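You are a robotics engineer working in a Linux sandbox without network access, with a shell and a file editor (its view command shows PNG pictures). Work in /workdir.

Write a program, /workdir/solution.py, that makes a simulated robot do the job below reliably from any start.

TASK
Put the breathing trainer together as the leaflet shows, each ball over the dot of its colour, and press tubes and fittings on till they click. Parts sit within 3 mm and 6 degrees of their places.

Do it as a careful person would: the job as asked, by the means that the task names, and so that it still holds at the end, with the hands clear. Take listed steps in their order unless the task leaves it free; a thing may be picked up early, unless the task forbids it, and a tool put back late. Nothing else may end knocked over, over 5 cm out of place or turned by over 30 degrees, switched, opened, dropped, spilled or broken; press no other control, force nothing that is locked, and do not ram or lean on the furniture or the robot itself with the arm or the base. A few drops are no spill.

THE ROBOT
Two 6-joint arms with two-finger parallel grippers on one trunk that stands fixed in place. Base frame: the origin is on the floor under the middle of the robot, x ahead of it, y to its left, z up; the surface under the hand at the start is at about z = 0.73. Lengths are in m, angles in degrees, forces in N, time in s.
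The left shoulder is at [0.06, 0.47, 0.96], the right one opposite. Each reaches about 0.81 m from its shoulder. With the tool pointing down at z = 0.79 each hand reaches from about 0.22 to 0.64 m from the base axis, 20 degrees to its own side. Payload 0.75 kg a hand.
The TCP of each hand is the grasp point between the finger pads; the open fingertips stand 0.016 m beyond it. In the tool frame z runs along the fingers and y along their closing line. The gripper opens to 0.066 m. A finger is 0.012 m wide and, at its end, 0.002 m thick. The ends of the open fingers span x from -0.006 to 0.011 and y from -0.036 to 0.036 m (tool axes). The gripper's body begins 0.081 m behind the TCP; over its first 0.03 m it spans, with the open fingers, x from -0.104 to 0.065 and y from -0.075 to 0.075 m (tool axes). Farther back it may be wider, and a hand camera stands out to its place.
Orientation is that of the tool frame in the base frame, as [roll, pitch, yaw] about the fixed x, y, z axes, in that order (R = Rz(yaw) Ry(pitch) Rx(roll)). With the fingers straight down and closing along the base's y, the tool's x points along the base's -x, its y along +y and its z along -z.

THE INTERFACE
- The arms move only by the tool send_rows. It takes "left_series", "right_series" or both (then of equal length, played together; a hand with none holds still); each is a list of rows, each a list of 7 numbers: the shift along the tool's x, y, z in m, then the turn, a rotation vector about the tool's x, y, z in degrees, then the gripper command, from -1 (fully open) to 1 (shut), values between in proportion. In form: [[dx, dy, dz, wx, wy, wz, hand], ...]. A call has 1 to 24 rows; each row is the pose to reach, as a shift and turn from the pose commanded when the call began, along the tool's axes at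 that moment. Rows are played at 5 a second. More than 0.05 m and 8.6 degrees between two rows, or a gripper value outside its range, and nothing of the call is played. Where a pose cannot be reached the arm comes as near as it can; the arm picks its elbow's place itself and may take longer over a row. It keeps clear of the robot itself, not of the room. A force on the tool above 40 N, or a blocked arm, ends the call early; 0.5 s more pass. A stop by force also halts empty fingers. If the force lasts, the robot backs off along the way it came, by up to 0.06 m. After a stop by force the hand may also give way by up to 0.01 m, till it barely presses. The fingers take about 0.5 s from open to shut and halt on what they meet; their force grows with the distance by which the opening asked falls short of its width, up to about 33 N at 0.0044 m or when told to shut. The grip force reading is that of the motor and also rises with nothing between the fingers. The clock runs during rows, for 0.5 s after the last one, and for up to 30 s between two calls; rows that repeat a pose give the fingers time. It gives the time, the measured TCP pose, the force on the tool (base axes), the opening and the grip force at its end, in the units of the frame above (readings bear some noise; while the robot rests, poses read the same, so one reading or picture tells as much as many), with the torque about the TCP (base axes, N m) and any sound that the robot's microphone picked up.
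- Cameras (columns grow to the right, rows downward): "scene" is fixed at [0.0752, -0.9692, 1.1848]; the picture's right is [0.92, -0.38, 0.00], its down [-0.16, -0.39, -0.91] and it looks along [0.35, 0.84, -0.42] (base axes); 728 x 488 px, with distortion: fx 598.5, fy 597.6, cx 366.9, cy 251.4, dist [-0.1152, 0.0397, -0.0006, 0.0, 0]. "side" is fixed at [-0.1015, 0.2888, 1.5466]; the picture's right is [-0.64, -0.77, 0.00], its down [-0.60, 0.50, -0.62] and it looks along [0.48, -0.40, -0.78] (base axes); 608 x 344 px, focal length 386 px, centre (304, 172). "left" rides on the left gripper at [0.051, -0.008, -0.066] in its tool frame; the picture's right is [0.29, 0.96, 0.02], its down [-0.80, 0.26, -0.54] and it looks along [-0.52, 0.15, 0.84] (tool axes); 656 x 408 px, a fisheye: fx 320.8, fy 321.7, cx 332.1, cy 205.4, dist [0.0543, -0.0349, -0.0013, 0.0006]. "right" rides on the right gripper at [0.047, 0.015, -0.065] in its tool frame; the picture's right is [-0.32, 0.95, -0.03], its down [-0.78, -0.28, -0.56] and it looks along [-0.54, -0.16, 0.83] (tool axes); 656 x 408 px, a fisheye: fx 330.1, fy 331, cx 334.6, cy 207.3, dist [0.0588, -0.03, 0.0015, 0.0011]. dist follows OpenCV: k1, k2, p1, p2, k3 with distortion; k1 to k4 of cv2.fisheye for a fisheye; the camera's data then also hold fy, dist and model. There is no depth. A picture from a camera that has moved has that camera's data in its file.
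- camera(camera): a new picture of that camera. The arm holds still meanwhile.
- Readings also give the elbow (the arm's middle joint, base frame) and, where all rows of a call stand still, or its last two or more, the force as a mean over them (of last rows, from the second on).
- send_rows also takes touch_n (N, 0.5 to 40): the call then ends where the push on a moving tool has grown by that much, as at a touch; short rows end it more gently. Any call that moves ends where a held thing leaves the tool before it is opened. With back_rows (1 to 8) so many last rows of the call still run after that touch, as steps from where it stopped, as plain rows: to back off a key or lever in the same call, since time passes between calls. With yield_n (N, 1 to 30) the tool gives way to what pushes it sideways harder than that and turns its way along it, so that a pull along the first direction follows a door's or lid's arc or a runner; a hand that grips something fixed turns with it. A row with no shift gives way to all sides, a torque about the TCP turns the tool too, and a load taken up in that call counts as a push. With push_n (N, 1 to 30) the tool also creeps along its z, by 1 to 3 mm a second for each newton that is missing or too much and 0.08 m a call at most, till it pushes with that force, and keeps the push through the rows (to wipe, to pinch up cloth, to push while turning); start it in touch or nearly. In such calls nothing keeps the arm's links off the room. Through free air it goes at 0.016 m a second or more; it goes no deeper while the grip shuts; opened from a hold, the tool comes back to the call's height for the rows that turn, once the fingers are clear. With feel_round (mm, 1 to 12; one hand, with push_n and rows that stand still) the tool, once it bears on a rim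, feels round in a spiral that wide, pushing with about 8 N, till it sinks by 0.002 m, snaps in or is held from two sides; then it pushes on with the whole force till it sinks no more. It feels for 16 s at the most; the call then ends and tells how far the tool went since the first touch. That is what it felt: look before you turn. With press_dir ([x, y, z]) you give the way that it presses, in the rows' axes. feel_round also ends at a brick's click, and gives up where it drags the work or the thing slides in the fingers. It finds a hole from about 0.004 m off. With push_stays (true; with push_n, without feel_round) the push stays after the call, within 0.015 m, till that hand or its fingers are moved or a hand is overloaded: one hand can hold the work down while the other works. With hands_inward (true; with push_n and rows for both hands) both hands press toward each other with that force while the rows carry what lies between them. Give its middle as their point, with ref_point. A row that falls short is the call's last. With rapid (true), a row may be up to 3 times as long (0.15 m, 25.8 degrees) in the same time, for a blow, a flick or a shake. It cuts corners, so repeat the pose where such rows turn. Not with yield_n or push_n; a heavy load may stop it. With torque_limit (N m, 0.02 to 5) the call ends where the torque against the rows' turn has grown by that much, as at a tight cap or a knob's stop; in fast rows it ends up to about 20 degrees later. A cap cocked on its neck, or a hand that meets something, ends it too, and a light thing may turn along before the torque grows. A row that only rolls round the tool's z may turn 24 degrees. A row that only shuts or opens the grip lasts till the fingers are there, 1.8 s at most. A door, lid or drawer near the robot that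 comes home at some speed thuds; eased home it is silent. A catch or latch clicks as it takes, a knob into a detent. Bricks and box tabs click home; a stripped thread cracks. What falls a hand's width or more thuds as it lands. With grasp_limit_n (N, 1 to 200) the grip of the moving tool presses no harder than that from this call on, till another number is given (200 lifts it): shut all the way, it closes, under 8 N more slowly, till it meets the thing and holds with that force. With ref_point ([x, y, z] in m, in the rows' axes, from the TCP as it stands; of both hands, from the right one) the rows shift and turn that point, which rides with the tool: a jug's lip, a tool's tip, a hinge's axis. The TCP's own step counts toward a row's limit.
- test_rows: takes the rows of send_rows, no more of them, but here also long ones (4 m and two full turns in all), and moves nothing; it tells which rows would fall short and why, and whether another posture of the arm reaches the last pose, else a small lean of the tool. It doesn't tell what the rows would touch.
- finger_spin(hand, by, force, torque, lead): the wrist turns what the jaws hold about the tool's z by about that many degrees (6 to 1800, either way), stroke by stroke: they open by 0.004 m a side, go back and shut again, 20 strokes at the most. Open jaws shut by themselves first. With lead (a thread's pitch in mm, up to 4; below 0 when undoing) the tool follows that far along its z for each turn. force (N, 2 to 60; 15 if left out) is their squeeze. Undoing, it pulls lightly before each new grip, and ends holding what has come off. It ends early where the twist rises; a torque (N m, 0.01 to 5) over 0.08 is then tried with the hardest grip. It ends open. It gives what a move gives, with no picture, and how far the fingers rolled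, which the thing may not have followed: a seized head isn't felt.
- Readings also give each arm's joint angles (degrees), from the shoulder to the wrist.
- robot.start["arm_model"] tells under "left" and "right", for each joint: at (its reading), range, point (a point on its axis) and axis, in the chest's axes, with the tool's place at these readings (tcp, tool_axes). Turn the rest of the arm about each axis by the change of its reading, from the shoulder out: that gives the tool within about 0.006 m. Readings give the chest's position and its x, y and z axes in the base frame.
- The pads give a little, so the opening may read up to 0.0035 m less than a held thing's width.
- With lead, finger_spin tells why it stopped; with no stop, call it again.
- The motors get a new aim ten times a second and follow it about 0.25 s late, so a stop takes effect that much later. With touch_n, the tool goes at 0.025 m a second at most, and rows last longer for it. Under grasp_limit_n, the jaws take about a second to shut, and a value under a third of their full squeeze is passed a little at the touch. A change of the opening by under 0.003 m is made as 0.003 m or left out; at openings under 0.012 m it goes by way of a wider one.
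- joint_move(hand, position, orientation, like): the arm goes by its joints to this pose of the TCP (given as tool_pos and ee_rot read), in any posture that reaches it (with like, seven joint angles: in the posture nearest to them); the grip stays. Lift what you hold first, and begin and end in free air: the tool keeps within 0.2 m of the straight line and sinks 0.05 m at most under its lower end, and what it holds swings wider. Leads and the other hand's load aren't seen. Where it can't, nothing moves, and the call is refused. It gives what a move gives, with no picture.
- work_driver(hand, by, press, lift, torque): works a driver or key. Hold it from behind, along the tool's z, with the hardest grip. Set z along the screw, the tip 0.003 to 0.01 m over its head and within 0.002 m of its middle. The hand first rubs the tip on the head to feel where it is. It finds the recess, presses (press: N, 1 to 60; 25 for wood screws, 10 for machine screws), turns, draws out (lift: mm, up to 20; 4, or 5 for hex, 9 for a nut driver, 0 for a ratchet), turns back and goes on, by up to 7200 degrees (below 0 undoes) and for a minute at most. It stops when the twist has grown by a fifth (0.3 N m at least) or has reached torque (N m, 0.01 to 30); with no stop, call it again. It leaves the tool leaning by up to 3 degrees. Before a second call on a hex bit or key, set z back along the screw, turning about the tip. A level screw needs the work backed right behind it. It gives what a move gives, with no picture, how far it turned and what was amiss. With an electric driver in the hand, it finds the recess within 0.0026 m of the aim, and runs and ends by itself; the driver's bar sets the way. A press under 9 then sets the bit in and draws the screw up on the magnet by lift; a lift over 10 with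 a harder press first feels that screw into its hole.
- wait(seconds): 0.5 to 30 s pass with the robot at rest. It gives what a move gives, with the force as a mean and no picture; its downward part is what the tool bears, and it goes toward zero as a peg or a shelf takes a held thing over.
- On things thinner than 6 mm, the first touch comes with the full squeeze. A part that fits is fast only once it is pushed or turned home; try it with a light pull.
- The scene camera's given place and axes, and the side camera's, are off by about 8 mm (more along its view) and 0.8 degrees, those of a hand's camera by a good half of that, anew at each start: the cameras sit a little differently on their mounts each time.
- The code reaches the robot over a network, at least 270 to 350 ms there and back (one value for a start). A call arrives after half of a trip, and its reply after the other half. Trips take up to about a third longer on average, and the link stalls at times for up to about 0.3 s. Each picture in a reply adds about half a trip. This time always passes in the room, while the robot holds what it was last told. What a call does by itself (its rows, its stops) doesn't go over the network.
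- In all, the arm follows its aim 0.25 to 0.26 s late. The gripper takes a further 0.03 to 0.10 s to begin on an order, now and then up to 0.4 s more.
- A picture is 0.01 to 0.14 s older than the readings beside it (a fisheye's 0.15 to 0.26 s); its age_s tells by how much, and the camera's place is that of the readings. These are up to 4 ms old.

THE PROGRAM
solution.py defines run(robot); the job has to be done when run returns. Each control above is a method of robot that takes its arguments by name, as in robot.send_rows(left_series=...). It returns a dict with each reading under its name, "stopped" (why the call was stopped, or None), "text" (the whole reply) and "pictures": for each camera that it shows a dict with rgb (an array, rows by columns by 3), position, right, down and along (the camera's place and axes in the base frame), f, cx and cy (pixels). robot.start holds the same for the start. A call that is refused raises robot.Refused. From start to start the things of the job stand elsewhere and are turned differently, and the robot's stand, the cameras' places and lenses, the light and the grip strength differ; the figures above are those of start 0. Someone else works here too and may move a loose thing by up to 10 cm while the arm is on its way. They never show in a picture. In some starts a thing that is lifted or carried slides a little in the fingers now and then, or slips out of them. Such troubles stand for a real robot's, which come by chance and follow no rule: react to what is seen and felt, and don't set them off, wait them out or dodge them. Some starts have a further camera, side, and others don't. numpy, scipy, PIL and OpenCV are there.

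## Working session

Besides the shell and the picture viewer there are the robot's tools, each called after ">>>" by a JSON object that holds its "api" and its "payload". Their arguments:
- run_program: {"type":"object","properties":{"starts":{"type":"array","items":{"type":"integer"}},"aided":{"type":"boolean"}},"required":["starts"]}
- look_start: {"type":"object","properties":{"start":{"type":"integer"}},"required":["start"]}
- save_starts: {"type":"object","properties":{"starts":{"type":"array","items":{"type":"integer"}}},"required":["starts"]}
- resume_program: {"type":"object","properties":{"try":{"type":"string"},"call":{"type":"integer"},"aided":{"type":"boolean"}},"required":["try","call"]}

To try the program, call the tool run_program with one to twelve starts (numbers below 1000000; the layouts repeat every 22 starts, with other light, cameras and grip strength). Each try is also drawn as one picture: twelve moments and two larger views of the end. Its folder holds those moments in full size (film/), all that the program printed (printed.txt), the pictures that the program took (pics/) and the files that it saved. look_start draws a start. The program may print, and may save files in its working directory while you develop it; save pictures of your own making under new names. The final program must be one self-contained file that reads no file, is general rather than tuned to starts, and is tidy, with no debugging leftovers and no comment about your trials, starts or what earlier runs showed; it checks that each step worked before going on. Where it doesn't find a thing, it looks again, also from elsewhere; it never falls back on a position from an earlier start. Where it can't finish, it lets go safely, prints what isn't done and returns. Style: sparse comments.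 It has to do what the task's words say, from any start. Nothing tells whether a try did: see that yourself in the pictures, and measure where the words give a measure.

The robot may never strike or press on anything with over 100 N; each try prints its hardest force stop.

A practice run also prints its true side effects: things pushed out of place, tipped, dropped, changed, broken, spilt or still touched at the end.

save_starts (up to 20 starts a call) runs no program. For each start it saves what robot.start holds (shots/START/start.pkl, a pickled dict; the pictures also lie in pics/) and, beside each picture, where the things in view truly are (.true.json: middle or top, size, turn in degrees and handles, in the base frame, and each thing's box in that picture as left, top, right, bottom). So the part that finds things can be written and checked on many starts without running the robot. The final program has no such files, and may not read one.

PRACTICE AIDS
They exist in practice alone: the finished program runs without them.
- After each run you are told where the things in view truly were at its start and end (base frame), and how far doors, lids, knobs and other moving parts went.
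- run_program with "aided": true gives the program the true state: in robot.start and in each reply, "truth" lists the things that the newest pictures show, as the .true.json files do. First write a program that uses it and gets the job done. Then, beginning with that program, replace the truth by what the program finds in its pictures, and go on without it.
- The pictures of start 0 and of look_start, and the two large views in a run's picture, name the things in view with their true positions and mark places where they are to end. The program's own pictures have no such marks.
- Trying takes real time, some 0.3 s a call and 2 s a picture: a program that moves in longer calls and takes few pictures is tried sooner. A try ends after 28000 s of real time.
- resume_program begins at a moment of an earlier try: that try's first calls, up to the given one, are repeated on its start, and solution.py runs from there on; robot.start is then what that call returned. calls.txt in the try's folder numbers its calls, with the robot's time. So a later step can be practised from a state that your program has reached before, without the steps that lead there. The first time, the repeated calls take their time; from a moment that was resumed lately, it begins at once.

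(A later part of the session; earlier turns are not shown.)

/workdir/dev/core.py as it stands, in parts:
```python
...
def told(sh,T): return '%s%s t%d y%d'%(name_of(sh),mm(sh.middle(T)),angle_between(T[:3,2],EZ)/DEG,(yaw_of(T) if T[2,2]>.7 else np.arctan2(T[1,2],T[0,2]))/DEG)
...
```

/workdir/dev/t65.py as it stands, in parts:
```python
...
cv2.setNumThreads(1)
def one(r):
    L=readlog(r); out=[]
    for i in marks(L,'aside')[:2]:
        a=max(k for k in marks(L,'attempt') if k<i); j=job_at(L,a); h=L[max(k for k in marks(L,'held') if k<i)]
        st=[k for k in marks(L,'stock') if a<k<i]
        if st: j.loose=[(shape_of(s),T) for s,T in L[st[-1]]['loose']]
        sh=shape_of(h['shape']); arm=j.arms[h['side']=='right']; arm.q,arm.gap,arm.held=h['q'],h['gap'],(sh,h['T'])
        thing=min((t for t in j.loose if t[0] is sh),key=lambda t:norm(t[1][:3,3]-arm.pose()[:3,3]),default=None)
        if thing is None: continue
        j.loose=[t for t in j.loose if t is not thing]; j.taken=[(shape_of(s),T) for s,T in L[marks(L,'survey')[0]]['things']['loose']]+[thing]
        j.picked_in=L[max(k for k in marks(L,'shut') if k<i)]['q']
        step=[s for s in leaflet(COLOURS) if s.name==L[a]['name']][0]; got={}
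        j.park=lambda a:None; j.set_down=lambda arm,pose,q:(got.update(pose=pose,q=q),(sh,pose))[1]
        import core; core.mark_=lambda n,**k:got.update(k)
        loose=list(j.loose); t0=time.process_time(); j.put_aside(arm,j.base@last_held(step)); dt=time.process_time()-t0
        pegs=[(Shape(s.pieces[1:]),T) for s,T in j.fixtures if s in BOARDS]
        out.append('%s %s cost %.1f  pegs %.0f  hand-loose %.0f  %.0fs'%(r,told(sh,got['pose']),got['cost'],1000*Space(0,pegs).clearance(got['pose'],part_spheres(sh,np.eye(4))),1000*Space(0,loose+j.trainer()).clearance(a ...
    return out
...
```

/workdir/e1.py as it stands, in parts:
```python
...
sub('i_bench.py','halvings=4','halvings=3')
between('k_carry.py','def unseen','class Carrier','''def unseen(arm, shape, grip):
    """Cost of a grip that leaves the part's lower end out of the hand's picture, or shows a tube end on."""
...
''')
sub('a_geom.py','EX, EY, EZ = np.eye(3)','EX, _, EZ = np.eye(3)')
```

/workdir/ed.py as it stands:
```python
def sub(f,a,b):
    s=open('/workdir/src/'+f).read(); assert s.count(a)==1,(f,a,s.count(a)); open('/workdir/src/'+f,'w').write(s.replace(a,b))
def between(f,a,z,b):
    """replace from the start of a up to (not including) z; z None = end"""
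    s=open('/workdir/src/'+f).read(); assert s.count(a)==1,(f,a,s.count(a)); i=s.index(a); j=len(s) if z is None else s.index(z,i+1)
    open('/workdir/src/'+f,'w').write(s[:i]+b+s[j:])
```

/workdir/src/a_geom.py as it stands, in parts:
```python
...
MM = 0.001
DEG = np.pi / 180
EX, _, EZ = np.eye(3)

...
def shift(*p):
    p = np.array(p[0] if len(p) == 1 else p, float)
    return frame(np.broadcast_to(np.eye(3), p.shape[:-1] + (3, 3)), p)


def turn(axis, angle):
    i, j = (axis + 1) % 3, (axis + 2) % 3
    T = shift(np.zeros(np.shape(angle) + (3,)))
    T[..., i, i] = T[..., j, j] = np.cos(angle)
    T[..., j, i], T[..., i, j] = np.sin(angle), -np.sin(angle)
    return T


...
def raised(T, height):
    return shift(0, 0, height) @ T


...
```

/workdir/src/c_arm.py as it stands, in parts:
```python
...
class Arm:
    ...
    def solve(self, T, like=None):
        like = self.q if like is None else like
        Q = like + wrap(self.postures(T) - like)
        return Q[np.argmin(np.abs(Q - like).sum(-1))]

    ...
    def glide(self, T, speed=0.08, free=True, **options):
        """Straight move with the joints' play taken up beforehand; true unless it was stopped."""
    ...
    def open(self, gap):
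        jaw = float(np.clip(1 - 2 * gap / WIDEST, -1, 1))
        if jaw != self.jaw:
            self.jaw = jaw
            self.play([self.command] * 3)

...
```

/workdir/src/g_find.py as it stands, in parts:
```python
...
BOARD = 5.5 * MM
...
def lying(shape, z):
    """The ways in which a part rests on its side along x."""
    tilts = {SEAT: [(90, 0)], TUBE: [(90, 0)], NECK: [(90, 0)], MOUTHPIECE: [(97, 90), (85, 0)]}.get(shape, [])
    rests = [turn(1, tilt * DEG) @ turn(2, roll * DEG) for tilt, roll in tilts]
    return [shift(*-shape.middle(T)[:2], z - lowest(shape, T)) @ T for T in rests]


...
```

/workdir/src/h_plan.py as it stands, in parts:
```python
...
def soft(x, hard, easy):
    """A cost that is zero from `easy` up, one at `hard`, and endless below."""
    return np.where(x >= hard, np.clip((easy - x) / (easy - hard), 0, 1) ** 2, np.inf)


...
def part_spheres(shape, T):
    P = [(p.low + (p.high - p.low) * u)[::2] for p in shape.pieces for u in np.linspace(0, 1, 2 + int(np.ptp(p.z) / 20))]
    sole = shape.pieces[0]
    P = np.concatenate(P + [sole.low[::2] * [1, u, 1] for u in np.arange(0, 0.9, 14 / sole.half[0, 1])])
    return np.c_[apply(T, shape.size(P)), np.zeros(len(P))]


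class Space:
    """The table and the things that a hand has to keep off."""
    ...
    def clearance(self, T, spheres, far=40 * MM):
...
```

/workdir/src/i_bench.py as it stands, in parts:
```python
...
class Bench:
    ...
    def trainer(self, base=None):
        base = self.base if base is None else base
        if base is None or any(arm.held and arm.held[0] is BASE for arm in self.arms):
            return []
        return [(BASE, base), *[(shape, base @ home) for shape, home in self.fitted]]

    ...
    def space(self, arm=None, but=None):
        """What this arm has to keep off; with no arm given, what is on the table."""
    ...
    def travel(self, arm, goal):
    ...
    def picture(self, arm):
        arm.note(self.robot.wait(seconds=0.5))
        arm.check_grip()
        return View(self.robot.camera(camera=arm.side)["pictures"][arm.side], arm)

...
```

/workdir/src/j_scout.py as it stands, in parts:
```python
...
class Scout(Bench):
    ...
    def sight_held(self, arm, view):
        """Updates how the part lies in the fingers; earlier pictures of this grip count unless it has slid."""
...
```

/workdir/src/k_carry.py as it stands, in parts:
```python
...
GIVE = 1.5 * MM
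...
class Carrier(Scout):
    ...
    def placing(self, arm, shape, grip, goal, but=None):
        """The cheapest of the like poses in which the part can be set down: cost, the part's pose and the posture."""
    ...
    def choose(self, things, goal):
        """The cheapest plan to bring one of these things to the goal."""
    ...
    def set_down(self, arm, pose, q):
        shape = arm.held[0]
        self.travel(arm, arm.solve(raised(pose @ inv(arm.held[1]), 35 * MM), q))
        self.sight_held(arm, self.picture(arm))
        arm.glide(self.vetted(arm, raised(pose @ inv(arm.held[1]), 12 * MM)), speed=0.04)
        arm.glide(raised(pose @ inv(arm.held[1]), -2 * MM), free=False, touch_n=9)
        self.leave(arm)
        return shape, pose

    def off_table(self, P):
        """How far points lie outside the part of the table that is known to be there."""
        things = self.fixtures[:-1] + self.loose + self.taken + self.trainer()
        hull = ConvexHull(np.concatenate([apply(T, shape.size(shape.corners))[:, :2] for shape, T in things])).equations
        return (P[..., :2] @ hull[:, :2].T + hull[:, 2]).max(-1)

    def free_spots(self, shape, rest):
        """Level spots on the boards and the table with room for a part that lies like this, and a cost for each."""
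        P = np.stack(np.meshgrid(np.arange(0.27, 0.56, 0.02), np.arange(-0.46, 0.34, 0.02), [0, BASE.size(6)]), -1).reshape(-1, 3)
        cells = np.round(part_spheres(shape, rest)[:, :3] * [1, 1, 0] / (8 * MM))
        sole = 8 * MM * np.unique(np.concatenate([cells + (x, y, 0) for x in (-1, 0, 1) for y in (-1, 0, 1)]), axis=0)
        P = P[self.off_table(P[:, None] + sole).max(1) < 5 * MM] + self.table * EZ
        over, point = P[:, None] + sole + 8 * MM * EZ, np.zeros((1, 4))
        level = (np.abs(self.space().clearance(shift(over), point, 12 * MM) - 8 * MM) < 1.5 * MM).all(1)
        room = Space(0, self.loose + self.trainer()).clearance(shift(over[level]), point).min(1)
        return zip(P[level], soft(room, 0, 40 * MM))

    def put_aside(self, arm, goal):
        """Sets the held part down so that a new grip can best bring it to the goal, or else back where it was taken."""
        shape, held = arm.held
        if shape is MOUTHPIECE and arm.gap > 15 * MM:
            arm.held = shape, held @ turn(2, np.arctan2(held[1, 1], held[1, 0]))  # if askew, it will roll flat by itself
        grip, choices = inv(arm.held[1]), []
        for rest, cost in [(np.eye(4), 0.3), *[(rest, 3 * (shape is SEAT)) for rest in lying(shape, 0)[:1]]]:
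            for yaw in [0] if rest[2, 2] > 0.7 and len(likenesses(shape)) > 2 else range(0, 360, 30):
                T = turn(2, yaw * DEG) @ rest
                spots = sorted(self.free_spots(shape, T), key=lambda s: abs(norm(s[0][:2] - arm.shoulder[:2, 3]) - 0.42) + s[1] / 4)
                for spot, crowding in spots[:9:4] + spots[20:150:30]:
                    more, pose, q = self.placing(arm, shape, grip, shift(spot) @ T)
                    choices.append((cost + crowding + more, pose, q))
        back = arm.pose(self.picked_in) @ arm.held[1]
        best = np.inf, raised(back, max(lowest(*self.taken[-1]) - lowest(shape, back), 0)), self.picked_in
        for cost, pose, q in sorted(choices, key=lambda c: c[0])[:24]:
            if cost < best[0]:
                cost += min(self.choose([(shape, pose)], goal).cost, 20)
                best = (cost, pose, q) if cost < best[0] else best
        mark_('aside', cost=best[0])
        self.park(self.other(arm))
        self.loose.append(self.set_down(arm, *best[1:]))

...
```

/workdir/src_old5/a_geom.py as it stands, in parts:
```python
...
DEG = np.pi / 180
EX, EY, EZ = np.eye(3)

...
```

```bash
cd /workdir && cat > e_.py <<'E'
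from ed import *
between('k_carry.py','    def free_spots(self, shape, rest):','    def put_aside','''    def free_spots(self, shape, rest):
        """Level spots on the boards and the table with room for a part that lies like this, and a cost for each."""
        def room(space, P, far):
            return space.clearance(shift(P[:, None] + sole + 8 * MM * EZ), np.zeros((1, 4)), far)

        def level(P):
            return (np.abs(room(self.space(), P, 12 * MM) - 8 * MM) < 1.5 * MM).all(1)

        sole = 5 * MM * np.unique(np.round(part_spheres(shape, rest)[:, :3] * [1, 1, 0] / (5 * MM)), axis=0)
        P = np.stack(np.meshgrid(np.arange(0.27, 0.56, 0.015), np.arange(-0.46, 0.34, 0.015), [0, BOARD]), -1).reshape(-1, 3)
        P = P[self.off_table(P[:, None] + sole).max(1) < 0] + self.table * EZ
        P = P[level(P)]
        narrow = sum(~level(P + 8 * MM * side) for side in (EX, -EX, EY, -EY))
        return zip(P, 0.4 * narrow + soft(room(Space(0, self.loose + self.trainer()), P, 40 * MM).min(1), 0, 40 * MM))

''')
sub('k_carry.py','spots[:9:4] + spots[20:150:30]','spots[:15:7] + spots[30:260:45]')
sub('a_geom.py','EX, _, EZ','EX, EY, EZ')
sub('k_carry.py','''        shape = arm.held[0]
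        self.travel(arm, arm.solve(raised(pose @ inv(arm.held[1]), 35 * MM), q))
        self.sight_held(arm, self.picture(arm))
''','''        shape, held = arm.held
        self.travel(arm, arm.solve(raised(pose @ inv(held), 35 * MM), q))
        self.sight_held(arm, self.picture(arm))
        unsure = max(norm((arm.held[1] - held)[:3, 3]), 2 * MM)
''')
sub('k_carry.py','arm.glide(raised(pose @ inv(arm.held[1]), -2 * MM), free=False, touch_n=9)','arm.glide(raised(pose @ inv(arm.held[1]), -unsure), free=False, touch_n=9)')
E
python e_.py; cd dev && timeout 570 python t65.py 025 026 028 03 | tee ../tmp/t65_new.txt
```

```text
025_start253 TUBE(330,-55,782) t0 y-75 cost 2.3  pegs 40  hand-loose 5  2s
025_start253 TUBE(330,-55,782) t0 y-30 cost 1.0  pegs 40  hand-loose 27  2s
025_start256 TUBE(285,65,772) t0 y-149 cost 0.8  pegs 40  hand-loose 40  5s
025_start258 TUBE(495,110,786) t0 y-105 cost 0.6  pegs 40  hand-loose 40  2s
025_start259 MOUTHPIECE(450,-370,747) t96 y59 cost 1.8  pegs 40  hand-loose 40  8s
025_start260 TUBE(375,185,761) t90 y90 cost 1.2  pegs 16  hand-loose 40  9s
025_start268 TUBE(450,170,759) t90 y-149 cost 1.2  pegs 16  hand-loose 36  7s
026_start262 MOUTHPIECE(495,-355,743) t96 y29 cost 1.6  pegs 40  hand-loose 40  7s
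026_start264 NECK(435,-280,741) t90 y119 cost 1.6  pegs 40  hand-loose 40  7s
028_start271 TUBE(495,-220,748) t90 y119 cost 1.6  pegs 40  hand-loose 12  8s
028_start273 MOUTHPIECE(555,-415,744) t96 y119 cost 1.7  pegs 40  hand-loose 40  7s
028_start275 TUBE(435,110,756) t90 y150 cost 1.5  pegs 27  hand-loose 40  3s
028_start275 TUBE(450,125,756) t90 y-90 cost 1.6  pegs 40  hand-loose 11  5s
028_start276 MOUTHPIECE(450,-370,741) t96 y-90 cost 1.7  pegs 40  hand-loose 37  8s
028_start278 MOUTHPIECE(480,-400,732) t96 y-30 cost 1.9  pegs 40  hand-loose 40  6s
028_start284 MOUTHPIECE(360,-160,737) t96 y90 cost 1.7  pegs 40  hand-loose 15  7s
030_start303 MOUTHPIECE(480,-460,760) t0 y0 cost 0.6  pegs 40  hand-loose 40  3s
031_start311 MOUTHPIECE(510,-400,746) t96 y-30 cost 1.7  pegs 40  hand-loose 40  8s
031_start312 TUBE(450,140,760) t90 y180 cost 1.2  pegs 20  hand-loose 40  8s
031_start315 TUBE(510,-280,749) t90 y119 cost 1.5  pegs 40  hand-loose 22  8s
031_start315 NECK(435,-460,748) t90 y90 cost 1.2  pegs 40  hand-loose 40  7s
031_start317 MOUTHPIECE(540,-385,745) t96 y150 cost 1.7  pegs 40  hand-loose 40  7s
031_start319 TUBE(629,97,749) t89 y-135 cost inf  pegs 40  hand-loose 5  1s
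031_start319 TUBE(540,-55,782) t0 y-30 cost 1.6  pegs 40  hand-loose 38  2s
032_start320 MOUTHPIECE(345,-415,742) t96 y-90 cost 1.8  pegs 25  hand-loose 32  8s
032_start322 MOUTHPIECE(525,-400,733) t96 y119 cost 1.6  pegs 40  hand-loose 40  7s
032_start325 MOUTHPIECE(420,-385,746) t96 y59 cost 2.1  pegs 40  hand-loose 40  9s
032_start326 TUBE(300,35,787) t0 y-90 cost 1.3  pegs 40  hand-loose 10  3s
032_start328 MOUTHPIECE(405,-160,738) t96 y150 cost 1.8  pegs 40  hand-loose 40  7s
032_start329 TUBE(345,65,740) t90 y59 cost 1.5  pegs 40  hand-loose 25  7s
```

```bash
cd /workdir/dev && sed -e 's/^for o in Pool.*/for o in map(one,runs(*sys.argv[1:])):/' -e 's/^        loose=list(j.loose); t0/        dbg(j,arm,sh,j.base@last_held(step)); loose=list(j.loose); t0/' -e "s/\[:2\]:/[:1]:/" t65.py > t66.py && python - <<'E'
s=open('t66.py').read()
s=s.replace('def one(r):','''def dbg(j,arm,sh,goal):
    grip=inv(arm.held[1]); print(arm.side,[told(*t) for t in j.loose+j.trainer()[:1]+j.fixtures],grip)
    for rest in [np.eye(4)]+[turn(2,y*DEG)@lying(sh,0)[0] for y in range(0,360,30)]:
        S=list(j.free_spots(sh,rest)); t0=time.time(); C=[(j.placing(arm,sh,grip,shift(p)@rest),c) for p,c in S]; ok=sorted([(a[0]+c,a[1]) for a,c in C if np.isfinite(a[0])],key=lambda a:a[0])
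        print(len(S),len(ok),'%.1fs'%(time.time()-t0),[('%.1f'%c,told(sh,T),'%.1f'%j.choose([(sh,T)],goal).cost) for c,T in ok[:2]])
def one(r):''')
open('t66.py','w').write(s)
E
python t66.py 031_start319 025_start253
```

```text
left ['yellow(347,-9,749) t0 y0', 'red(504,138,750) t0 y0', 'green(300,141,745) t0 y0', 'TUBE(640,37,753) t90 y71', 'MOUTHPIECE(521,-280,747) t95 y-19', 'NECK(427,-424,749) t89 y-1', 'HEAD(528,-416,749) t0 y-79', 'FILTER(432,-280,752) t4 y2', 'BASE(409,-109,792) t0 y29', 'B0(449,84,739) t0 y3', 'B1(495,-384,739) t0 y21', 'OTHER_KIT(495,-384,748) t0 y0', 'LEAFLET(737,-177,867) t59 y-178'] [[ 0.24  0.41  0.88  0.  ]
 [ 0.12 -0.91  0.39  0.  ]
 [ 0.96  0.01 -0.27  0.08]
 [ 0.    0.    0.    1.  ]]
124 9 1.1s [('2.0', 'TUBE(375,-40,782) t0 y-59', '0.0'), ('2.0', 'TUBE(330,-55,782) t0 y-75', '0.0')]
54 0 0.5s []
65 0 0.6s []
49 0 0.4s []
41 0 0.4s []
34 0 0.3s []
33 0 0.3s []
54 1 0.5s [('2.9', 'TUBE(540,-40,751) t90 y180', '1.9')]
65 0 0.6s []
49 0 0.5s []
41 0 0.3s []
34 0 0.3s []
33 0 0.3s []
025_start253 TUBE(330,-55,782) t0 y-75 cost 2.3  pegs 40  hand-loose 5  2s
left ['yellow(345,-8,752) t0 y0', 'green(298,143,747) t0 y0', 'red(502,139,751) t1 y0', 'TUBE(640,40,748) t89 y71', 'HEAD(528,-414,748) t0 y-79', 'MOUTHPIECE(520,-279,748) t96 y-18', 'NECK(427,-423,748) t89 y0', 'FILTER(431,-279,751) t1 y0', 'BASE(411,-97,792) t0 y30', 'B0(447,86,739) t0 y4', 'B1(494,-383,739) t0 y21', 'OTHER_KIT(494,-383,748) t0 y0', 'LEAFLET(736,-175,866) t59 y-177'] [[ 0.24  0.41  0.88  0.  ]
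 [ 0.08 -0.91  0.4   0.  ]
 [ 0.97 -0.03 -0.25  0.07]
 [ 0.    0.    0.    1.  ]]
132 0 1.1s []
60 0 0.5s []
71 0 0.6s []
53 0 0.4s []
47 0 0.4s []
37 0 0.3s []
37 0 0.3s []
60 0 0.5s []
71 0 0.6s []
53 0 0.5s []
47 0 0.4s []
37 0 0.3s []
37 0 0.3s []
031_start319 TUBE(629,97,749) t89 y-135 cost inf  pegs 40  hand-loose 5  1s
```

```bash
cd /workdir && cat > e_.py <<'E'
from ed import *
sub('k_carry.py','''                for spot, crowding in spots[:15:7] + spots[30:260:45]:
                    more, pose, q = self.placing(arm, shape, grip, shift(spot) @ T)
                    choices.append((cost + crowding + more, pose, q))
''','''                for (spot, crowding), give in itertools.product(spots[:15:7] + spots[20:260:len(spots[:260]) // 9 + 1], (0, 2)):
                    more, pose, q = self.placing(arm, shape, grip, raised(shift(spot) @ T, give * GIVE))
                    choices.append((cost + crowding + more + give, pose, q))
''')
E
python e_.py; cd dev && timeout 570 python t65.py 025 026 028 03 | tee ../tmp/t65_new.txt
```

```text
025_start253 TUBE(330,-55,782) t0 y-75 cost 2.3  pegs 40  hand-loose 5  3s
025_start253 TUBE(330,-55,782) t0 y-30 cost 1.0  pegs 40  hand-loose 27  3s
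025_start256 TUBE(285,65,772) t0 y-149 cost 0.8  pegs 40  hand-loose 40  8s
025_start258 TUBE(495,110,786) t0 y-105 cost 0.6  pegs 40  hand-loose 40  4s
025_start259 MOUTHPIECE(450,-370,747) t96 y59 cost 1.8  pegs 40  hand-loose 40  11s
025_start260 TUBE(375,185,761) t90 y90 cost 1.2  pegs 16  hand-loose 40  11s
025_start268 TUBE(450,170,759) t90 y-149 cost 1.2  pegs 16  hand-loose 36  10s
026_start262 MOUTHPIECE(495,-430,737) t96 y-30 cost 1.7  pegs 40  hand-loose 40  10s
026_start264 NECK(540,-460,741) t90 y119 cost 1.6  pegs 40  hand-loose 40  8s
028_start271 TUBE(420,65,753) t90 y-149 cost 1.4  pegs 30  hand-loose 25  10s
028_start273 MOUTHPIECE(555,-415,744) t96 y119 cost 1.7  pegs 40  hand-loose 40  10s
028_start275 TUBE(435,110,756) t90 y150 cost 1.5  pegs 27  hand-loose 40  5s
028_start275 TUBE(450,125,756) t90 y-90 cost 1.6  pegs 40  hand-loose 11  7s
028_start276 MOUTHPIECE(450,-370,741) t96 y-90 cost 1.7  pegs 40  hand-loose 37  11s
028_start278 MOUTHPIECE(480,-400,732) t96 y-30 cost 1.9  pegs 40  hand-loose 40  9s
028_start284 MOUTHPIECE(360,-160,737) t96 y90 cost 1.7  pegs 40  hand-loose 15  10s
030_start303 MOUTHPIECE(480,-460,760) t0 y0 cost 0.6  pegs 40  hand-loose 40  6s
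031_start311 MOUTHPIECE(510,-400,746) t96 y-30 cost 1.7  pegs 40  hand-loose 40  10s
031_start312 TUBE(450,140,760) t90 y180 cost 1.2  pegs 20  hand-loose 40  10s
031_start315 TUBE(510,-280,749) t90 y119 cost 1.5  pegs 40  hand-loose 22  9s
031_start315 NECK(435,-460,748) t90 y90 cost 1.2  pegs 40  hand-loose 40  9s
031_start317 MOUTHPIECE(540,-385,745) t96 y150 cost 1.7  pegs 40  hand-loose 40  10s
031_start319 TUBE(555,-40,754) t90 y-149 cost 6.5  pegs 39  hand-loose 5  3s
031_start319 TUBE(540,-55,782) t0 y-30 cost 1.6  pegs 40  hand-loose 38  3s
032_start320 MOUTHPIECE(390,-445,742) t96 y-90 cost 1.8  pegs 40  hand-loose 40  11s
032_start322 MOUTHPIECE(525,-400,733) t96 y119 cost 1.6  pegs 40  hand-loose 40  10s
032_start325 MOUTHPIECE(450,-400,746) t96 y59 cost 2.1  pegs 40  hand-loose 40  12s
032_start326 TUBE(300,35,787) t0 y-90 cost 1.3  pegs 40  hand-loose 10  5s
032_start328 MOUTHPIECE(510,-160,738) t96 y180 cost 1.7  pegs 40  hand-loose 40  10s
032_start329 TUBE(345,65,740) t90 y59 cost 1.5  pegs 40  hand-loose 25  9s
```

```bash
cd /workdir && cat fin.sh && cat mk.sh && ls && diff -r src src_old12 ; awk 'length>132{print FILENAME": "FNR": "length}' src/*.py
```

```text
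#!/bin/bash
cd /workdir; (cd src; cat $(cat order.txt)) | grep -v '^ *mark_(' > solution.py; python -c "import ast;ast.parse(open('/workdir/solution.py').read())"; grep -n mark_ solution.py; python dev/lint.py | tail -4; wc solution.py; awk 'length>125' solution.py | wc -l
#!/bin/bash
cd /workdir; (cd src; cat $(cat order.txt)) > solution.py; for f in "$@"; do cat dev/$f.py >> solution.py; done; python -c "import ast;ast.parse(open('/workdir/solution.py').read())"
__pycache__
dev
e1.py
e_.py
ed.py
fin.sh
mk.sh
pics
runs
shots
solution.py
src
src_old10
src_old11
src_old12
src_old3
src_old4
src_old5
src_old6
src_old7
src_old8
src_old9
start0
tmp
diff -r src/a_geom.py src_old12/a_geom.py
19c19
< EX, EY, EZ = np.eye(3)
---
> EX, _, EZ = np.eye(3)
diff -r src/k_carry.py src_old12/k_carry.py
127,128c127,128
<         shape, held = arm.held
<         self.travel(arm, arm.solve(raised(pose @ inv(held), 35 * MM), q))
---
>         shape = arm.held[0]
>         self.travel(arm, arm.solve(raised(pose @ inv(arm.held[1]), 35 * MM), q))
130d129
<         unsure = max(norm((arm.held[1] - held)[:3, 3]), 2 * MM)
132c131
<         arm.glide(raised(pose @ inv(arm.held[1]), -unsure), free=False, touch_n=9)
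---
>         arm.glide(raised(pose @ inv(arm.held[1]), -2 * MM), free=False, touch_n=9)
143,155c142,150
<         """Level spots on the boards and the table with room for a part that lies like this, and a cost for each."""
<         def room(space, P, far):
<             return space.clearance(shift(P[:, None] + sole + 8 * MM * EZ), np.zeros((1, 4)), far)
< 
<         def level(P):
<             return (np.abs(room(self.space(), P, 12 * MM) - 8 * MM) < 1.5 * MM).all(1)
< 
<         sole = 5 * MM * np.unique(np.round(part_spheres(shape, rest)[:, :3] * [1, 1, 0] / (5 * MM)), axis=0)
<         P = np.stack(np.meshgrid(np.arange(0.27, 0.56, 0.015), np.arange(-0.46, 0.34, 0.015), [0, BOARD]), -1).reshape(-1, 3)
<         P = P[self.off_table(P[:, None] + sole).max(1) < 0] + self.table * EZ
<         P = P[level(P)]
<         narrow = sum(~level(P + 8 * MM * side) for side in (EX, -EX, EY, -EY))
<         return zip(P, 0.4 * narrow + soft(room(Space(0, self.loose + self.trainer()), P, 40 * MM).min(1), 0, 40 * MM))
---
>         """Level spots on the boards and the table with room for a part that lies like this."""
>         P = np.stack(np.meshgrid(np.arange(0.27, 0.56, 0.02), np.arange(-0.46, 0.34, 0.02), [0, BASE.size(6)]), -1).reshape(-1, 3)
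>         rim = apply(rest, shape.size(shape.corners)) * [1, 1, 0]
>         rim = rim[ConvexHull(rim[:, :2]).vertices[::2]]
>         rim = np.r_[rim, (rim + np.roll(rim, 1, 0)) / 2]
>         sole = np.concatenate([u * (rim + 11 * MM * unit(rim)) for u in (0.25, 0.5, 0.75, 1)])
>         P = P[self.off_table(P[:, None] + rim).max(1) < 0] + self.table * EZ
>         room = self.space().clearance(shift(P[:, None] + sole + 8 * MM * EZ), np.zeros((1, 4)), 12 * MM)
>         return P[(np.abs(room - 8 * MM) < 1.5 * MM).all(1)]
166,169c161,164
<                 spots = sorted(self.free_spots(shape, T), key=lambda s: abs(norm(s[0][:2] - arm.shoulder[:2, 3]) - 0.42) + s[1] / 4)
<                 for (spot, crowding), give in itertools.product(spots[:15:7] + spots[20:260:len(spots[:260]) // 9 + 1], (0, 2)):
<                     more, pose, q = self.placing(arm, shape, grip, raised(shift(spot) @ T, give * GIVE))
<                     choices.append((cost + crowding + more + give, pose, q))
---
>                 spots = sorted(self.free_spots(shape, T), key=lambda p: abs(norm((p - arm.shoulder[:3, 3])[:2]) - 0.42))
>                 for spot in spots[:9:4] + spots[20:150:40]:
>                     more, pose, q = self.placing(arm, shape, grip, shift(spot) @ T)
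>                     choices.append((cost + more, pose, q))
src/j_scout.py: 195: 149
src/j_scout.py: 212: 135
src/j_scout.py: 257: 352
src/k_carry.py: 211: 141
```

```bash
cd /workdir && cat src/k_carry.py
```

```text
# ---------------------------------------------------------------- picking up and putting down

Plan = namedtuple("Plan", "cost arm thing pose grip gap", defaults=[np.inf] + [None] * 5)
SLACK = 5 * MM
GIVE = 1.5 * MM


def width_of(shape):
    return shape.size(HOLDS[shape].width)


def unseen(arm, shape, grip):
    """Cost of a grip that leaves the part's lower end out of the hand's picture, or shows a tube end on."""
    _, y, z = apply(inv(arm.eye) @ inv(grip), np.zeros(3))
    end_on = np.clip((42 * MM - norm((grip @ arm.eye)[:2, 3])) / (15 * MM), 0, 1) * (shape is TUBE)
    return 1.5 * np.clip((abs(np.arctan2(y, z)) - 24 * DEG) / (10 * DEG), 0, 1) + end_on


class Carrier(Scout):
    def options(self, arm, thing, makeshift=False):
        """The ways in which an arm can pick a thing up."""
        shape, pose = thing
        upright, space, plans = pose[2, 2] > 0.7, self.space(), []
        G, dislike = grips(shape, upright, makeshift)
        give = GIVE * (1 + 2 * makeshift) + max(self.table - lowest(*thing), 0)
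        flipped = pose @ shift(0, 0, shape.size(shape.height)) @ turn(0, np.pi)
        for end in [pose, flipped] if shape is TUBE and not upright else [pose]:
            T = end @ G
            lean = (angle_between(T[..., :3, 2], -EZ) / (50 * DEG)) ** 2 + (T[..., 2, 1] / 0.35) ** 2
            for S in self.shunned:
                lean += 1.5 * np.exp(-np.square((T - S) * [1.2, 1.2, 1.2, 40]).sum((-1, -2)))
            gaps = np.minimum(width_of(shape) + np.array([16, 9] + [30] * makeshift) * MM, WIDEST)
            cost, fair = np.full((*lean.shape, len(gaps)), np.inf), lean < 4 + 3 * makeshift
            for n, gap in enumerate(gaps):
                cost[fair, n] = lean[fair] + 0.5 * n + space.descent(arm, raised(T[fair], give), hand_spheres(gap))[0]
            for k, row in enumerate(cost + dislike[:, None, None]):
                for j in np.argsort(row.min(1))[:1 if len(likenesses(shape)) > 2 else 6]:
                    if np.isfinite(row[j].min()):
                        plans.append(Plan(row[j].min(), arm, thing, end, G[k, j], gaps[row[j].argmin()]))
        return plans

    def every_option(self, things, makeshift=False):
        plans = (plan for arm in self.arms for thing in things for plan in self.options(arm, thing, makeshift))
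        return sorted(plans, key=lambda plan: plan.cost)

    def placing(self, arm, shape, grip, goal, but=None):
        """The cheapest of the like poses in which the part can be set down: cost, the part's pose and the posture."""
        poses = goal @ likenesses(shape)
        T = poses @ grip
        cost, q = self.space(but=but).descent(arm, T, hand_spheres(width_of(shape) + SLACK))
        cost += 0.3 * (angle_between(T[:, :3, 2], -EZ) / (60 * DEG)) ** 2 + 0.03 * np.nan_to_num(np.abs(q[:, 5]))
        k = cost.argmin()
        return cost[k], poses[k], q[k]

    def choose(self, things, goal):
        """The cheapest plan to bring one of these things to the goal."""
        best = Plan()
        for plan in self.every_option(things):
            (shape, pose), cost = plan.thing, plan.cost + unseen(plan.arm, plan.thing[0], plan.grip)
            if cost < best.cost:
                cost += self.placing(plan.arm, shape, plan.grip, goal, pose)[0]
                best = plan._replace(cost=cost) if cost < best.cost else best
        return best

    def vantage(self, arm, hand, point):
        """The pose above a grip from which the camera has a point best in view."""
        moves = nudges(np.zeros(3), (60 * MM, 15 * MM), (60 * MM, 15 * MM), (15 * MM, 15 * MM), None, None, None)
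        T = moves @ raised(hand, LIFTS[-1])
        cost = (angle_between(apply(inv(T @ arm.eye), point[None])[:, 0], SIGHT) / (14 * DEG)) ** 2
        cost += np.square(moves[:, :3, 3] / (45 * MM)).sum(1)
        cost += np.minimum(self.space().descent(arm, T, hand_spheres(WIDEST), np.array([-12, 0]) * MM)[0], 1000)
        return T[cost.argmin()] if cost.min() < 1000 else raised(hand, LIFTS[-1])

    def pick(self, plan):
        _, arm, thing, pose, grip, gap = plan
        shape = thing[0]
        self.park(self.other(arm))
        self.shunned.append(pose @ grip)
        q = self.space().descent(arm, raised(pose @ grip, GIVE), hand_spheres(gap))[1]
        self.travel(arm, arm.solve(self.vantage(arm, pose @ grip, shape.middle(pose)), q))
        arm.open(WIDEST)
        pose = self.sight_part(self.picture(arm), shape, pose)
        arm.open(gap)
        self.travel(arm, arm.solve(raised(pose @ grip, 32 * MM)))
        pose = self.sight_part(self.picture(arm), shape, pose)
        arm.lower(raised(pose @ grip, 16 * MM), 1.5 * MM)
        for _ in range(2):
            arm.glide(pose @ grip, free=False, touch_n=9)
            miss = (arm.pose() - pose @ grip)[:3, 3]
            if not 2.2 * MM < norm(miss) < 5 * MM:
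                break
        mark_('down', T=pose @ grip, arm=arm)
        if norm(miss) > max(5, HOLDS[shape].depth) * MM:
            raise Trouble("something is in the way of the fingers")
        held = centred(shape, inv(arm.pose()) @ pose, grip)
        arm.open(0)
        mark_('shut', arm=arm)
        if not (0.3 if shape is MOUTHPIECE else 0.55) * width_of(shape) < arm.gap < width_of(shape) + 3 * MM:
            arm.open(gap)
            raise Trouble("the grip missed")
        arm.held, arm.looks, self.handled, self.picked_in = (shape, held), [], True, arm.q
        self.loose = [t for t in self.loose if t is not thing]
        self.taken.append(thing)
        self.shunned.pop()
        arm.rise(40 * MM)
        self.sight_held(arm, self.picture(arm))

    def vetted(self, arm, T):
        """A pose near the hand's own, provided that there is room for the turn to it."""
        turned = norm(to_twist(inv(arm.pose()) @ T)[3:])
        if turned > 25 * DEG or turned > 6 * DEG and self.space().clearance(T, hand_spheres(arm.gap)) < 0:
            raise Trouble("the part has turned in the fingers")
        return T

    def leave(self, arm):
        """Opens clear of the held part, wider where there is room, and rises."""
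        gaps = np.minimum(width_of(arm.held[0]) + SLACK + np.array([8, 4, 0]) * MM, WIDEST)
        way = shift(np.outer(LIFTS, EZ)) @ arm.pose()
        room = np.array([self.space().clearance(way, hand_spheres(gap), 4 * MM).min() for gap in gaps])
        arm.held = None
        arm.open(gaps[np.argmax(room > room[-1] - 0.5 * MM)])
        arm.rise(LIFTS[-1])

    def set_down(self, arm, pose, q):
        shape, held = arm.held
        self.travel(arm, arm.solve(raised(pose @ inv(held), 35 * MM), q))
        self.sight_held(arm, self.picture(arm))
        unsure = max(norm((arm.held[1] - held)[:3, 3]), 2 * MM)
        arm.glide(self.vetted(arm, raised(pose @ inv(arm.held[1]), 12 * MM)), speed=0.04)
        arm.glide(raised(pose @ inv(arm.held[1]), -unsure), free=False, touch_n=9)
        self.leave(arm)
        return shape, pose

    def off_table(self, P):
        """How far points lie outside the part of the table that is known to be there."""
        things = self.fixtures[:-1] + self.loose + self.taken + self.trainer()
        hull = ConvexHull(np.concatenate([apply(T, shape.size(shape.corners))[:, :2] for shape, T in things])).equations
        return (P[..., :2] @ hull[:, :2].T + hull[:, 2]).max(-1)

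    def free_spots(self, shape, rest):
        """Level spots on the boards and the table with room for a part that lies like this, and a cost for each."""
        def room(space, P, far):
            return space.clearance(shift(P[:, None] + sole + 8 * MM * EZ), np.zeros((1, 4)), far)

        def level(P):
            return (np.abs(room(self.space(), P, 12 * MM) - 8 * MM) < 1.5 * MM).all(1)

        sole = 5 * MM * np.unique(np.round(part_spheres(shape, rest)[:, :3] * [1, 1, 0] / (5 * MM)), axis=0)
        P = np.stack(np.meshgrid(np.arange(0.27, 0.56, 0.015), np.arange(-0.46, 0.34, 0.015), [0, BOARD]), -1).reshape(-1, 3)
        P = P[self.off_table(P[:, None] + sole).max(1) < 0] + self.table * EZ
        P = P[level(P)]
        narrow = sum(~level(P + 8 * MM * side) for side in (EX, -EX, EY, -EY))
        return zip(P, 0.4 * narrow + soft(room(Space(0, self.loose + self.trainer()), P, 40 * MM).min(1), 0, 40 * MM))

    def put_aside(self, arm, goal):
        """Sets the held part down so that a new grip can best bring it to the goal, or else back where it was taken."""
        shape, held = arm.held
        if shape is MOUTHPIECE and arm.gap > 15 * MM:
            arm.held = shape, held @ turn(2, np.arctan2(held[1, 1], held[1, 0]))  # if askew, it will roll flat by itself
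        grip, choices = inv(arm.held[1]), []
        for rest, cost in [(np.eye(4), 0.3), *[(rest, 3 * (shape is SEAT)) for rest in lying(shape, 0)[:1]]]:
            for yaw in [0] if rest[2, 2] > 0.7 and len(likenesses(shape)) > 2 else range(0, 360, 30):
                T = turn(2, yaw * DEG) @ rest
                spots = sorted(self.free_spots(shape, T), key=lambda s: abs(norm(s[0][:2] - arm.shoulder[:2, 3]) - 0.42) + s[1] / 4)
                for (spot, crowding), give in itertools.product(spots[:15:7] + spots[20:260:len(spots[:260]) // 9 + 1], (0, 2)):
                    more, pose, q = self.placing(arm, shape, grip, raised(shift(spot) @ T, give * GIVE))
                    choices.append((cost + crowding + more + give, pose, q))
        back = arm.pose(self.picked_in) @ arm.held[1]
        best = np.inf, raised(back, max(lowest(*self.taken[-1]) - lowest(shape, back), 0)), self.picked_in
        for cost, pose, q in sorted(choices, key=lambda c: c[0])[:24]:
            if cost < best[0]:
                cost += min(self.choose([(shape, pose)], goal).cost, 20)
                best = (cost, pose, q) if cost < best[0] else best
        mark_('aside', cost=best[0])
        self.park(self.other(arm))
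        self.loose.append(self.set_down(arm, *best[1:]))

    def fetch(self, shape, goal):
        """Gets a part into a hand that can bring it to the goal, by way of a new grip if need be; gives that arm."""
        for limit in (3.5, 5, np.inf):
            things = [t for t in self.loose if t[0] is shape]
            if not things:
                raise Trouble("the part is not in sight")
            plan = self.choose(things, goal)
            mark_('choose', cost=plan.cost)
            if plan.cost < limit:
                self.pick(plan)
                return plan.arm
            plans = self.every_option(things) or self.every_option(things, makeshift=True)
            if not plans:
                break
            self.pick(plans[0])
            self.put_aside(plans[0].arm, goal)
        raise Trouble("no hand can get at the part")

    def awkward(self, T):
        """How hard it would be to build the trainer with its base at these poses."""
        left, right = (arm.shoulder[:2, 3] for arm in self.arms)
        collars = apply(T, BASE.size(np.c_[COLLARS, [0] * 3]))[..., :2]
        fittings = apply(T, BASE.size([(*SPIGOT_AT, 0), (0, POST_AT[1], 0)]))[..., :2]
        far = np.maximum(norm(collars - left, axis=-1).max(-1), norm(fittings - right, axis=-1).max(-1))
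        near = np.minimum(collars[..., 0].min(-1), fittings[..., 0].min(-1))
        return ((np.maximum(far - 0.57, 0) / 0.06) ** 2 + (np.maximum(0.29 - near, 0) / 0.04) ** 2
                + (angle_between(T[..., :3, 2], EZ) / (2 * DEG)) ** 2
                + (np.maximum(np.abs(wrap(yaw_of(T) - 40 * DEG)) - 20 * DEG, 0) / (30 * DEG)) ** 2)

    def base_spots(self):
        """Free places for the base and their costs, the best first."""
        x, y, yaw = (a.ravel() for a in np.meshgrid(np.arange(0.28, 0.52, 0.01), np.arange(-0.26, 0.1, 0.01), np.arange(-70, 151, 10) * DEG))
        T = shift(np.c_[x, y, np.full(len(x), self.table)]) @ turn(2, yaw)
        spheres, space = part_spheres(Shape(BASE.pieces[:1]), np.eye(4)), Space(0, self.fixtures + self.loose)
        cost = self.awkward(T)
        for k in np.array_split(np.arange(len(T)), 24):
            cost[k] += soft(-self.off_table(apply(T[k], BASE.size(BASE.pieces[0].low[::4]))).max(1), -10 * MM, 0)
            ok = k[np.isfinite(cost[k])]
            cost[ok] += soft(space.clearance(T[ok], spheres), 6 * MM, 25 * MM)
        order = np.argsort(cost)[:np.isfinite(cost).sum()]
        keep = np.unique(np.r_[np.arange(40), np.geomspace(40, 3000, 80)].astype(int))
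        return T[order[keep[keep < len(order)]]], cost[order[keep[keep < len(order)]]]

    def shift_base(self):
        """Carries the base by its post to where both hands can work on it, unless it is well enough where it is."""
        spots, costs = self.base_spots()
        best = self.awkward(self.base) - 0.7, None, None, None
        space = Space(self.table, self.fixtures + self.loose)
        for plan in self.every_option([(BASE, self.base)] if len(spots) else []):
            cost, Q = space.descent(plan.arm, np.r_[[self.base], spots] @ plan.grip, hand_spheres(plan.gap))
            halfway = plan.arm.pose((Q[0] + Q[1:]) / 2) @ inv(plan.grip)
            total = plan.cost + costs + cost[1:] + soft(-angle_between(halfway[:, :3, 2], EZ), -35 * DEG, -4 * DEG)
            if total.min() < best[0]:
                best = total.min(), plan, spots[total.argmin()], Q[1 + total.argmin()]
        _, plan, spot, q = best
        mark_('shift', now=self.awkward(self.base), then=best[0], T0=self.base, T=spot)
        if plan:
            self.pick(plan)
            try:
                self.set_down(plan.arm, spot, q)
            finally:
                self.base = self.on_table(plan.arm.pose() @ inv(plan.grip))
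                self.put_down_here(plan.arm)
            self.find_base(plan.arm)
        self.settled = self.awkward(self.base)

    def put_down_here(self, arm):
        if arm.held:
            shape, held = arm.held
            arm.glide(raised(arm.pose(), self.table - lowest(shape, arm.pose() @ held)), free=False, touch_n=9)
            self.leave(arm)


def centred(shape, held, grip):
    """The part's pose in the hand once the closing fingers have centred and squared it."""
    depth = HOLDS[shape].depth * MM
    at = apply(held @ grip, -depth * EZ)
    T = turn(1, to_twist(held @ grip)[4]) @ shift(0, 0, depth) @ inv(grip)
    return from_twist(np.r_[at * [1, 0, 1], np.cross(T[:3, 2], unit(T[:3, 2] * [1, 0, 1]))]) @ T
```

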